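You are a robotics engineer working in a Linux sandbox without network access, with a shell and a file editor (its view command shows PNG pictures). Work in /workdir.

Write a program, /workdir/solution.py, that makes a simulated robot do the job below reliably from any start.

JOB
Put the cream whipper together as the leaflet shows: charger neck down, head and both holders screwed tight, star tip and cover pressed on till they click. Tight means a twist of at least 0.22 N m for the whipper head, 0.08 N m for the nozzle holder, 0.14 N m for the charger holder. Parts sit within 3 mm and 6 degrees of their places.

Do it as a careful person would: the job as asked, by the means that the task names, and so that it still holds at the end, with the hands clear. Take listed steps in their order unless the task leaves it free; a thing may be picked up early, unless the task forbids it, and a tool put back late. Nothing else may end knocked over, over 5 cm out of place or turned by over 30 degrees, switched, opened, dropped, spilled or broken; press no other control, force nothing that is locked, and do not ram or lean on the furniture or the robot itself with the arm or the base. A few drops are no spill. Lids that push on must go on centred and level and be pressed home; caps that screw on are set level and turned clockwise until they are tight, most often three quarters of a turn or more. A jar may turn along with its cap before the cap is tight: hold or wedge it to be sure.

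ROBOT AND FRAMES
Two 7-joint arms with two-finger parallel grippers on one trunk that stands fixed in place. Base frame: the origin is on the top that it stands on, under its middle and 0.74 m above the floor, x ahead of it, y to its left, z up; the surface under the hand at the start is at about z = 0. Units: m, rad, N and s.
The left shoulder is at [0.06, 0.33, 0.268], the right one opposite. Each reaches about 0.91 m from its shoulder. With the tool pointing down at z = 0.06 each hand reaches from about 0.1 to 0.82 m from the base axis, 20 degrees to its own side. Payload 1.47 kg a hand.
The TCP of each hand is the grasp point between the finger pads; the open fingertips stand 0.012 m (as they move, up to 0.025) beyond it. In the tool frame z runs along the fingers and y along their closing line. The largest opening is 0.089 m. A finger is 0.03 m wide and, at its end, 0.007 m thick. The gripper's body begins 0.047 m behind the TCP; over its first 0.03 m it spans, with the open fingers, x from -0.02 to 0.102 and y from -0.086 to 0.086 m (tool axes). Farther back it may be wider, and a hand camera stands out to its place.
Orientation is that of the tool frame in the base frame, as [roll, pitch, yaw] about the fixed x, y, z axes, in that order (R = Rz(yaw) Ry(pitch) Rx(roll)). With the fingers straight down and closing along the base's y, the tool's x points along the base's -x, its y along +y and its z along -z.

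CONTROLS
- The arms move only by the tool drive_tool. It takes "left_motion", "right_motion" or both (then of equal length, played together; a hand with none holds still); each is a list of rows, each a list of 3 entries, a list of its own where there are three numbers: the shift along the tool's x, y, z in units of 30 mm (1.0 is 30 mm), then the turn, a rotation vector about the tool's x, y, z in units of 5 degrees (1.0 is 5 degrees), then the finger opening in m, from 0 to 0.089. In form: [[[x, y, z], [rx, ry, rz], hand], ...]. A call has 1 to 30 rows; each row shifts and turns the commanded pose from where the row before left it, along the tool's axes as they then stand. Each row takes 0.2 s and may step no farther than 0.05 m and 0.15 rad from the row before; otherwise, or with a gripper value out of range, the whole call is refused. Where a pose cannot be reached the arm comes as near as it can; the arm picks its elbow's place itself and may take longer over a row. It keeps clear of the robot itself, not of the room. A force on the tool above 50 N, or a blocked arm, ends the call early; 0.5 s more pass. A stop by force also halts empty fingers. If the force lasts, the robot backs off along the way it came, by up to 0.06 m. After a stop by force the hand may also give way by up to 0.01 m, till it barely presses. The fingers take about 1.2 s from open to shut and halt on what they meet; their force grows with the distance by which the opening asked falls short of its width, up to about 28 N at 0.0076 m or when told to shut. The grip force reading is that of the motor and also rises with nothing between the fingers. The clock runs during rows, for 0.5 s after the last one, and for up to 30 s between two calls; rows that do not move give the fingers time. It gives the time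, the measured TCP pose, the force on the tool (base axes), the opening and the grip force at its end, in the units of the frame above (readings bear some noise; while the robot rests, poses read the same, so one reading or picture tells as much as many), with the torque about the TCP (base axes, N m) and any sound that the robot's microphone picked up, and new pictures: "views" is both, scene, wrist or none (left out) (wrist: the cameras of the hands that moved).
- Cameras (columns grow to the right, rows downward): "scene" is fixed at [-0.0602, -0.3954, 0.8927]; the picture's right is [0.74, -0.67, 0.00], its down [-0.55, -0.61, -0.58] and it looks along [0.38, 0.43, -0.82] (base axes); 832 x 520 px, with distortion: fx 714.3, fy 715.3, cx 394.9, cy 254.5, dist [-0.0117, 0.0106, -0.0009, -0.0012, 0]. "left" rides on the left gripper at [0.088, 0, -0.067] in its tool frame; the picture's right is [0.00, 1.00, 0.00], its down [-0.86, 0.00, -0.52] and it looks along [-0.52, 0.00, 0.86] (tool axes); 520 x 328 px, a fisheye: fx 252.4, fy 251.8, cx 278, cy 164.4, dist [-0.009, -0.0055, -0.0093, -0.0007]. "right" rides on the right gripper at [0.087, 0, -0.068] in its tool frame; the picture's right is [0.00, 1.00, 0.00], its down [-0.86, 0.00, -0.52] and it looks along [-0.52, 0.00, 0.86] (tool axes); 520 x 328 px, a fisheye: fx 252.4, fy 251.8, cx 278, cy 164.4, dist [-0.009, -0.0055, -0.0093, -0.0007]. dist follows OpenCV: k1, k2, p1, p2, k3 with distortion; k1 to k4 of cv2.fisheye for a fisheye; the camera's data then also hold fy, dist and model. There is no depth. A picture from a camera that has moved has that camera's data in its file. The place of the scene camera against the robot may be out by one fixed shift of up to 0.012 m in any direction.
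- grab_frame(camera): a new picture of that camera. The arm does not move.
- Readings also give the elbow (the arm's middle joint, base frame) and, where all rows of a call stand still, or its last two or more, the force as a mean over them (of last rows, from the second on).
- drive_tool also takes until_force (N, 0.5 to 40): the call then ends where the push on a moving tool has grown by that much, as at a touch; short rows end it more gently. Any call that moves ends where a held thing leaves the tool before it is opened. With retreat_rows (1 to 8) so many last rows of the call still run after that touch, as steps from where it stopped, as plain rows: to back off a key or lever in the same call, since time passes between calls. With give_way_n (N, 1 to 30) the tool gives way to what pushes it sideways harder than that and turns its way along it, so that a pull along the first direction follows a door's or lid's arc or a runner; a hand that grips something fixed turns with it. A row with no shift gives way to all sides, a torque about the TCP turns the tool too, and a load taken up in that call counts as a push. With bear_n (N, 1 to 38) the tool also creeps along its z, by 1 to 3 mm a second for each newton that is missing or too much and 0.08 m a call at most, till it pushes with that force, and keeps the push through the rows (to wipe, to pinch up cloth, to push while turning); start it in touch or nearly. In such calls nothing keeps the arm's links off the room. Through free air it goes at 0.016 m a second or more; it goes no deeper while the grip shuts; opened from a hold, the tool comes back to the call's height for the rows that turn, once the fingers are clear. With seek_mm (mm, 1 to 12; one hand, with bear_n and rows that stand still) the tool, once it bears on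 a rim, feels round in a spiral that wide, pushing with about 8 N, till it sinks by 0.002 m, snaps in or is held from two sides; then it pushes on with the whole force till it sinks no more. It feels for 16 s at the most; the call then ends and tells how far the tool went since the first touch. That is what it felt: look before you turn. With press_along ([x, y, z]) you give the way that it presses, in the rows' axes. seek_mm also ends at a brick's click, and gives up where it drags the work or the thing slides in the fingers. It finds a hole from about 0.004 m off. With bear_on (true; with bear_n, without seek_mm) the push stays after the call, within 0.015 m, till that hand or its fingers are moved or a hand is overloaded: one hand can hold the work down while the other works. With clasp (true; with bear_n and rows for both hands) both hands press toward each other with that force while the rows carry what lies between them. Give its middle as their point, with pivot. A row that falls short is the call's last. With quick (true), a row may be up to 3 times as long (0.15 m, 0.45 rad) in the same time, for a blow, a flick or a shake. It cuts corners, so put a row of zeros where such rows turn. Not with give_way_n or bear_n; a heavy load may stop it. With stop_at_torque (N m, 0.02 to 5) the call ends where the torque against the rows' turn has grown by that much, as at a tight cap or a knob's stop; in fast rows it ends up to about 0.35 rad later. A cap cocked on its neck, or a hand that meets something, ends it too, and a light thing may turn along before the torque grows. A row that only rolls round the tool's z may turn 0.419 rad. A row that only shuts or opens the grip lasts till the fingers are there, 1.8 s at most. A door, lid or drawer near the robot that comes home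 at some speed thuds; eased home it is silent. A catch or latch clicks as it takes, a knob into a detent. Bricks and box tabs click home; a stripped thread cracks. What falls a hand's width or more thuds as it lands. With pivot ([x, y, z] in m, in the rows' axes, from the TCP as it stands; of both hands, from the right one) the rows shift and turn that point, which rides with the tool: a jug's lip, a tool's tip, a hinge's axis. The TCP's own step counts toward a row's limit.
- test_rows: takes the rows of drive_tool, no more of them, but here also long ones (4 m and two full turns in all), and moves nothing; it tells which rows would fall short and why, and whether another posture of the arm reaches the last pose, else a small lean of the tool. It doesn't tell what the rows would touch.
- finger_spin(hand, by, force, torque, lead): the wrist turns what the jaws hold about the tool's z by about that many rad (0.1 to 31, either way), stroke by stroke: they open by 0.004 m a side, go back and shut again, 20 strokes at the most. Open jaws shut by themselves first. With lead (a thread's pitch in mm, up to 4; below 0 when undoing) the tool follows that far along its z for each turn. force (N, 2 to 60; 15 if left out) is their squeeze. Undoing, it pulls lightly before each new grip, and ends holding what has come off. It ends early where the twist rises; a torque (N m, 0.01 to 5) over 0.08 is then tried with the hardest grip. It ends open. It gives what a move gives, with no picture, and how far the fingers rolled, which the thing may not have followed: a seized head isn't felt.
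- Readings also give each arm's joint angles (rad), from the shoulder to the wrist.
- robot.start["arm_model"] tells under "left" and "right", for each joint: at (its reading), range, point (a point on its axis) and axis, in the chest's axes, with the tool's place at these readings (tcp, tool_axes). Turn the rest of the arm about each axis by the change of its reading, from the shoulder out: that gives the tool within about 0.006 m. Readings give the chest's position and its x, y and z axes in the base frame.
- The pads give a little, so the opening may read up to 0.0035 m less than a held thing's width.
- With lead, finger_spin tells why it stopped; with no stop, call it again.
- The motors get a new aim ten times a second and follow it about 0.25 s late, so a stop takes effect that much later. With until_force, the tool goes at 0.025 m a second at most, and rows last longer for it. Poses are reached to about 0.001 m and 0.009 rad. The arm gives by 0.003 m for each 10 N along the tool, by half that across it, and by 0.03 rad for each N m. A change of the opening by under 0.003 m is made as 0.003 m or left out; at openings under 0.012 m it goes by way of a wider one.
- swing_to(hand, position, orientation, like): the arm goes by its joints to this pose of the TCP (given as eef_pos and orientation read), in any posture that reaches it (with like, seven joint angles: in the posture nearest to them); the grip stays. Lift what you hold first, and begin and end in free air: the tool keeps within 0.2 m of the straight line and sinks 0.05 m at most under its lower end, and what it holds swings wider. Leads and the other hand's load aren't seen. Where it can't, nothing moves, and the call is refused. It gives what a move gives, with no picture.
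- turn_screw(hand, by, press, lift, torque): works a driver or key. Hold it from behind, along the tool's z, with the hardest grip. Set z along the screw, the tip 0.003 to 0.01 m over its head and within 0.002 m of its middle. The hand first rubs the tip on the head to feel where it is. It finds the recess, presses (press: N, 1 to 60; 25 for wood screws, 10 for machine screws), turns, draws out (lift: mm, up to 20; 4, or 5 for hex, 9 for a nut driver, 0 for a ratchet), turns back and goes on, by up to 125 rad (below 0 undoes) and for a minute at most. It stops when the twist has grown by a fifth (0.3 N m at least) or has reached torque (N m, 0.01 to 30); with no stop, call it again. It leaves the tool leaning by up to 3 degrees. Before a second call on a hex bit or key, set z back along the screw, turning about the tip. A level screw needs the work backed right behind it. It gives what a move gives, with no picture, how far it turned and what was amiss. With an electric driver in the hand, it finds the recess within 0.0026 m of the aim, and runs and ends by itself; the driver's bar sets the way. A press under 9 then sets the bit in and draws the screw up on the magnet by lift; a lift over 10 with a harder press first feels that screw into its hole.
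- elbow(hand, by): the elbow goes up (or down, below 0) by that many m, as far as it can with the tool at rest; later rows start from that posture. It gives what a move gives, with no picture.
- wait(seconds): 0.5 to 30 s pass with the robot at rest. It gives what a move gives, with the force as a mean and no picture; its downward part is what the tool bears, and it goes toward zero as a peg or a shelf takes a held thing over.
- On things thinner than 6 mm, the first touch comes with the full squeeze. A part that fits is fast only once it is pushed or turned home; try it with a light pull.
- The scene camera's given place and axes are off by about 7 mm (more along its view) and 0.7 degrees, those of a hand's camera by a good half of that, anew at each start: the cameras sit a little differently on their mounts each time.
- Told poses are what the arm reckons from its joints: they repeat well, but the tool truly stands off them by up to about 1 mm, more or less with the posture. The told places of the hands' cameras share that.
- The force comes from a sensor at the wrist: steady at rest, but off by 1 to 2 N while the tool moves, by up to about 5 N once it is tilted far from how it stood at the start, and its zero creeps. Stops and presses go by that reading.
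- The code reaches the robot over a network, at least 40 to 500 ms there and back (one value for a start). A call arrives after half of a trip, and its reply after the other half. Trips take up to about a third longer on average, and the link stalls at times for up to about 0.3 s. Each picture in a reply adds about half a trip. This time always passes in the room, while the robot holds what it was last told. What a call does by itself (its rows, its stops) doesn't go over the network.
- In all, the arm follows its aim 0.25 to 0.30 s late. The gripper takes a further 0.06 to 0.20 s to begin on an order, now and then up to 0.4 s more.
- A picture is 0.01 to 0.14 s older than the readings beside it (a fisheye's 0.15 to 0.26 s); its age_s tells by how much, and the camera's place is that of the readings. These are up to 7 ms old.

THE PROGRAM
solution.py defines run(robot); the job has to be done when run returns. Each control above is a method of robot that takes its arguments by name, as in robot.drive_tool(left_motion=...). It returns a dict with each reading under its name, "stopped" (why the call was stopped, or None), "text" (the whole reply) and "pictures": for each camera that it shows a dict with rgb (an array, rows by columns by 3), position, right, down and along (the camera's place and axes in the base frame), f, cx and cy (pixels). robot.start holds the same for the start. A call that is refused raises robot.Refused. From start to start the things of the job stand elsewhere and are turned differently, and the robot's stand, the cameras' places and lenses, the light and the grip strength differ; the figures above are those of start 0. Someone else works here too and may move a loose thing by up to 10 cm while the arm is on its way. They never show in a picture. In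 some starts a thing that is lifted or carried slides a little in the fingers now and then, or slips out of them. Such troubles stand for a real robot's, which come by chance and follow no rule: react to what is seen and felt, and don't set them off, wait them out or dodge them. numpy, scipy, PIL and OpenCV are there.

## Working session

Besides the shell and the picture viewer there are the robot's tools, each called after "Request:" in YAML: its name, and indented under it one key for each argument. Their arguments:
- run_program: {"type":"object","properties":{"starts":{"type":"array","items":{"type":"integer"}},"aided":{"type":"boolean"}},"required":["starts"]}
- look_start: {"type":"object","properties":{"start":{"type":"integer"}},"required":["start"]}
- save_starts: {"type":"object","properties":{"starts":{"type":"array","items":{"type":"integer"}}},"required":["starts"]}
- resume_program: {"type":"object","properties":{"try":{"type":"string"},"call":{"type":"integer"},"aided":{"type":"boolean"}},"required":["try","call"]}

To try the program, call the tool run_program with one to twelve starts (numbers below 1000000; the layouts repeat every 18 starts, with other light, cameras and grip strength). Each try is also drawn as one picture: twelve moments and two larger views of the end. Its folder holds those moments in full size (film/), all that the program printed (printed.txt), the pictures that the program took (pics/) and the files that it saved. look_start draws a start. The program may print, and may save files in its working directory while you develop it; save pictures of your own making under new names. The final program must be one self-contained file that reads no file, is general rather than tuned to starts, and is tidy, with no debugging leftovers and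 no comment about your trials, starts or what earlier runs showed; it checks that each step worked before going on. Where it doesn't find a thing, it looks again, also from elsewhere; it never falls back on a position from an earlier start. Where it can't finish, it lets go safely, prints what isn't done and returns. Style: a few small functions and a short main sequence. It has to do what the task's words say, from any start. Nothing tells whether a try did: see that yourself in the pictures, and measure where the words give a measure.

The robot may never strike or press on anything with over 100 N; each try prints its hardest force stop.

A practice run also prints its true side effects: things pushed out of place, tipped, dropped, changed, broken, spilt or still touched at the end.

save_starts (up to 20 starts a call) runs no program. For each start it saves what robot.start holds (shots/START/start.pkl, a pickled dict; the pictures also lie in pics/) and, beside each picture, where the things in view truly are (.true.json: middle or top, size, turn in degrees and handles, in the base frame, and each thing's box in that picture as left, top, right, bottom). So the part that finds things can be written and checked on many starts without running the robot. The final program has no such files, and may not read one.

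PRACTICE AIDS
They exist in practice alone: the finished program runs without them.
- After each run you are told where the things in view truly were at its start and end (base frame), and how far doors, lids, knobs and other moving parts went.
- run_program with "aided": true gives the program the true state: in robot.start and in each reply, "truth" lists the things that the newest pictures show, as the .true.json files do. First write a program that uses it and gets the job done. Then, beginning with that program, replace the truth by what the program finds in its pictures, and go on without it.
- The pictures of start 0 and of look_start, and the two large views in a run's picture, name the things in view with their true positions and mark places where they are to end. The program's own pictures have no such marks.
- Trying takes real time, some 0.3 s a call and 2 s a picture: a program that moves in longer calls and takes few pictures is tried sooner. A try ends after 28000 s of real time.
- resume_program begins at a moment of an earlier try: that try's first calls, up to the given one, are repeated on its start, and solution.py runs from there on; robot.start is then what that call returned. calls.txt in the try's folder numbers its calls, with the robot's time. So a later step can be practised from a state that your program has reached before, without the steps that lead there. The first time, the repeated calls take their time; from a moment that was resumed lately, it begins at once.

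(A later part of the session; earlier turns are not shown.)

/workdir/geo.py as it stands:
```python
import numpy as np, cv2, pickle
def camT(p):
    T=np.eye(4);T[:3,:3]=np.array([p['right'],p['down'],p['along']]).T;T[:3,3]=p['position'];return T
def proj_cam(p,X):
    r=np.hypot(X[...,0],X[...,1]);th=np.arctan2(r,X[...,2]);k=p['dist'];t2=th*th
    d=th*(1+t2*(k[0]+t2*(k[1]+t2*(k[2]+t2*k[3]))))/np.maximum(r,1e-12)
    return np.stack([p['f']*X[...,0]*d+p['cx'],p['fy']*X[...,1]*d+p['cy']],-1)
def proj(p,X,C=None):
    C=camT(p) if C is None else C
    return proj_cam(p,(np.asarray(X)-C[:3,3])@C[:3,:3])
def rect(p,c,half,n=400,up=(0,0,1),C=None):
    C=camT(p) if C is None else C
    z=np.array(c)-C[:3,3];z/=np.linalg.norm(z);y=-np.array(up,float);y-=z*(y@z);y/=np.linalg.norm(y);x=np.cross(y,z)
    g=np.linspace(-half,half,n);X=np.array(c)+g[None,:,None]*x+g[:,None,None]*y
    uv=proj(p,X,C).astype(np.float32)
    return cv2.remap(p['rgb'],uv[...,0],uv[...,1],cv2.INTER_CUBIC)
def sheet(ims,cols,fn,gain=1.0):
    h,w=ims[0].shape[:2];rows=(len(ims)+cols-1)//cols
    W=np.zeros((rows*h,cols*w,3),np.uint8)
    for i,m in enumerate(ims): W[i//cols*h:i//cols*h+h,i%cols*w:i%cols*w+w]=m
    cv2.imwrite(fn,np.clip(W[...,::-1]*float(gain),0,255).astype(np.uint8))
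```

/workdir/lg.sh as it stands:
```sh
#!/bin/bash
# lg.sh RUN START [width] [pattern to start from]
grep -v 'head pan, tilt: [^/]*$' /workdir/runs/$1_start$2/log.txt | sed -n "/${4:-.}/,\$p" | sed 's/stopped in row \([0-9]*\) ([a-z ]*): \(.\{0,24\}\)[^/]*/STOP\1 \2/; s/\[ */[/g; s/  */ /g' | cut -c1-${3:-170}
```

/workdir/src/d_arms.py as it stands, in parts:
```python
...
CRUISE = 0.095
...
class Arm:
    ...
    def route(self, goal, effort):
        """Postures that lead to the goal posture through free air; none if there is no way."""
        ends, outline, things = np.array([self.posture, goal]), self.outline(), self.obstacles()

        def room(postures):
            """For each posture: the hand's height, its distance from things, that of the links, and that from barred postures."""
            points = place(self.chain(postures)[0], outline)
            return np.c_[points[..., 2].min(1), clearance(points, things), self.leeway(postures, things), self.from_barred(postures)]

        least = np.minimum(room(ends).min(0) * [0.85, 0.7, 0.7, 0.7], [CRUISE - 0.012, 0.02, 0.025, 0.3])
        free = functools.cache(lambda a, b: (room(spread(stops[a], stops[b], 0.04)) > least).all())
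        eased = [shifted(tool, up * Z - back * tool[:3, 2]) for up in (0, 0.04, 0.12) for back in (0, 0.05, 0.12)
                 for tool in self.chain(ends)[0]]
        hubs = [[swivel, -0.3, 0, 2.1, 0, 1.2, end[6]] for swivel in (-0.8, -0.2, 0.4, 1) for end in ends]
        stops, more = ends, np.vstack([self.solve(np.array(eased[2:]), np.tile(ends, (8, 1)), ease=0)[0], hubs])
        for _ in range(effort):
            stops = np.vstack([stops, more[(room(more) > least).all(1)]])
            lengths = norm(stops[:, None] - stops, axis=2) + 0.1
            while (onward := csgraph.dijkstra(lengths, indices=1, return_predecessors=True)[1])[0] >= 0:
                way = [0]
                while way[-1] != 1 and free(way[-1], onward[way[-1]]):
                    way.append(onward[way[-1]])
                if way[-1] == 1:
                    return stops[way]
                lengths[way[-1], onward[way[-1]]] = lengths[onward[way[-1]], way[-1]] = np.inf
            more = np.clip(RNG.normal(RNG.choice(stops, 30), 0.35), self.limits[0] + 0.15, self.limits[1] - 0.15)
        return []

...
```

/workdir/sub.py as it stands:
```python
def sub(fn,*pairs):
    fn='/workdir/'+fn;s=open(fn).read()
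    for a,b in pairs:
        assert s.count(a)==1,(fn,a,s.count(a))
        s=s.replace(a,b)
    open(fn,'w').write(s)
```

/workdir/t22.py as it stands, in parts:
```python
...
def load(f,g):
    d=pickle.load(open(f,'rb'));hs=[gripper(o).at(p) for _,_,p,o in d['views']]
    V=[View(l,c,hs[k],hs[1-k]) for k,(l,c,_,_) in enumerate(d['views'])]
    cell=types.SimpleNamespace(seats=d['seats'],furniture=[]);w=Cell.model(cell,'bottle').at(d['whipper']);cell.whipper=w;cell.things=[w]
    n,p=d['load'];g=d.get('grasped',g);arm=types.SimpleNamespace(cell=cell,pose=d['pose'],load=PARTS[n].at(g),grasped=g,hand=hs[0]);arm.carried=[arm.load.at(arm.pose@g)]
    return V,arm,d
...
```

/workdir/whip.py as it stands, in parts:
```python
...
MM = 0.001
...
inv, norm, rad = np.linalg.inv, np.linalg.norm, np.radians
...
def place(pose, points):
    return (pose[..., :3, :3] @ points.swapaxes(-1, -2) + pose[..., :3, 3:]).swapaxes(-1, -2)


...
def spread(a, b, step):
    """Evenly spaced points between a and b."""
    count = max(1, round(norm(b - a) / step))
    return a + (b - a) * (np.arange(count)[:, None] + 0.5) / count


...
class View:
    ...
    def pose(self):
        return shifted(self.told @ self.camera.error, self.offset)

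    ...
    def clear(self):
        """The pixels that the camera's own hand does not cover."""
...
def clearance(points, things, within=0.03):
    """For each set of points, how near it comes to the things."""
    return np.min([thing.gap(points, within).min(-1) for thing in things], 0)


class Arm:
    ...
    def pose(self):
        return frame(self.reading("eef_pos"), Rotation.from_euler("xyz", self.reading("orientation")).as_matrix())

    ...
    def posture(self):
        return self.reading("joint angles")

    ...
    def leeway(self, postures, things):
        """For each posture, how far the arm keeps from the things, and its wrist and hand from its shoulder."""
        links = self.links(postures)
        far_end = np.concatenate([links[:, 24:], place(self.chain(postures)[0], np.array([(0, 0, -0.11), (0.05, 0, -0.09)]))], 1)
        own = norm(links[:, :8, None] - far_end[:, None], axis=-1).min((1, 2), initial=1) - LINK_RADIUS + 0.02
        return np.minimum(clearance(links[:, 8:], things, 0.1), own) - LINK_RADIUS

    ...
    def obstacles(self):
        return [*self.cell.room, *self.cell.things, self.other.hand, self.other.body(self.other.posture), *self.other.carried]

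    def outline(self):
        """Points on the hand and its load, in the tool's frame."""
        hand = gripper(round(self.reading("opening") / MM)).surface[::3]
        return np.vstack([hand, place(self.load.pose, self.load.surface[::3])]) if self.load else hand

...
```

```bash
cd /workdir && V=1 NP=1 timeout 300 python plan_test.py 8 | cut -c1-1500; python - <<'EOF'
import pickle,sys
sys.path.insert(0,'/workdir')
from whip import *
c=pickle.load(open('/tmp/cell8.pkl','rb'))
for a in c.arms:
    print(a.side,np.round(a.posture,2),np.round(a.pose[:3,3],3),np.round(a.barred,1))
    print([ (t.name,round(float(a.leeway(a.posture[None],[t])[0]),3),round(float(clearance(place(a.pose,a.outline()),[t],0.2)),3)) for t in a.obstacles()])
EOF
```

```text
== 8 cpu 0 calls 2 t 4 <run:1774>get_bearings:1756>survey:1045>go:928>route1 left 0s n0 survey [ 1.3 -0.5 -1.   2.1 -0.4  1.3 -2.6]>[ 0.7 -0.2  0.   2.2  0.   1.2 -2.4] route4 left 0s n0 survey [ 1.3 -0.5 -1.   2.1 -0.4  1.3 -2.6]>[ 0.7 -0.2  0.   2.2  0.   1.2 -2.4]

left [ 1.32 -0.47 -0.96  2.13 -0.4   1.31 -2.62] [0.459 0.257 0.277] [[ 0.7 -0.2  0.   2.2  0.   1.2 -2.4]]
[('table', 0.05, 0.2), ('trunk', 0.05, 0.2), ('walls', -0.011, 0.118), ('what may stand there', 0.05, 0.056), ('hand', 0.05, 0.2), ('arm', 0.05, 0.2)]
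right [-0.18 -0.88 -0.4   2.32 -0.3   1.66 -2.04] [ 0.22 -0.52  0.35] []
[('table', 0.05, 0.2), ('trunk', 0.05, 0.149), ('walls', 0.05, 0.2), ('what may stand there', 0.05, 0.188), ('hand', 0.05, 0.2), ('arm', 0.05, 0.2)]
```

```bash
cd /workdir && cat > /tmp/e1.py <<'EOF'
from sub import sub
sub('src/d_arms.py',
('''        least = np.minimum(room(ends).min(0) * [0.85, 0.7, 0.7, 0.7], [CRUISE - 0.012, 0.02, 0.025, 0.3])
        free = functools.cache(lambda a, b: (room(spread(stops[a], stops[b], 0.04)) > least).all())
''','''        def clear(postures):
            leaving = at_ends[0] - MM + 0.03 * norm(postures - ends[0], axis=1, keepdims=True)
            return (room(postures) > np.minimum(least, leaving)).all(1)

        at_ends = room(ends)
        least = np.clip(at_ends.min(0) * [0.85, 0.7, 0.7, 0.7], MM, [CRUISE - 0.012, 0.02, 0.025, 0.3])
        free = functools.cache(lambda a, b: clear(spread(stops[a], stops[b], 0.04)).all())
'''),
('''more[(room(more) > least).all(1)]''','''more[clear(more)]'''))
EOF
python /tmp/e1.py && ./build.sh && (timeout 570 python plan_test.py 8 2 5 6 7 10 11 14 16 17 > /tmp/pt1.txt 2>&1; grep -E '^==|Trouble|HIT|short|Stopped|Error|route4' /tmp/pt1.txt | cut -c1-220)
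```

```text
== 8 cpu 59 calls 701 t 1303
== 2 cpu 45 calls 687 t 1273
   nozzle holder: (r lean75 z15 w22+16 0s) <run:1781>fit_part:1750>screw_tight:1709>bottle_held:1628>park:1036>park:954>go:933> [hold left az50 [2.  5.7]] st298 st298 st298 st298 815s cpu9 route1 right 1s n0 park route4 
== 5 cpu 66 calls 729 t 1352
== 6 cpu 95 calls 698 t 1296
   star tip: (l lean90 z11 w19+16 0s) <run:1781>fit_part:1750>press_home:1602>park:1036>park:954>go:933> 1183s cpu33 route1 left 3s n0 park route4 left 24s n0 park
   cover: (l lean90 z17 w20+16 0s) <run:1781>fit_part:1750>press_home:1602>park:1036>park:954>go:933> 1292s cpu32 route1 left 3s n0 park route4 left 23s n0 parkThe whipper is put together.
== 7 cpu 56 calls 675 t 1258
== 10 cpu 45 calls 705 t 1309
   nozzle holder: (r lean75 z15 w22+16 0s) <run:1781>fit_part:1750>screw_tight:1709>bottle_held:1628>park:1036>park:954>go:933> [hold left az55 [2.2 3.7]] st297 st295 st295 st295 824s cpu9 route1 right 1s n0 park route4 
== 11 cpu 58 calls 669 t 1242
   charger holder: (r lean75 z41 w30+16 0s) <run:1781>fit_part:1750>screw_tight:1709>bottle_held:1628>park:1036>park:954>go:933> [hold right az-55 [2.3 2.3]] st298 st297 st297 st297 1060s cpu15 route1 right 1s n0 park ro
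== 14 cpu 55 calls 722 t 1331
== 16 cpu 70 calls 698 t 1287
== 17 cpu 40 calls 668 t 1243
```

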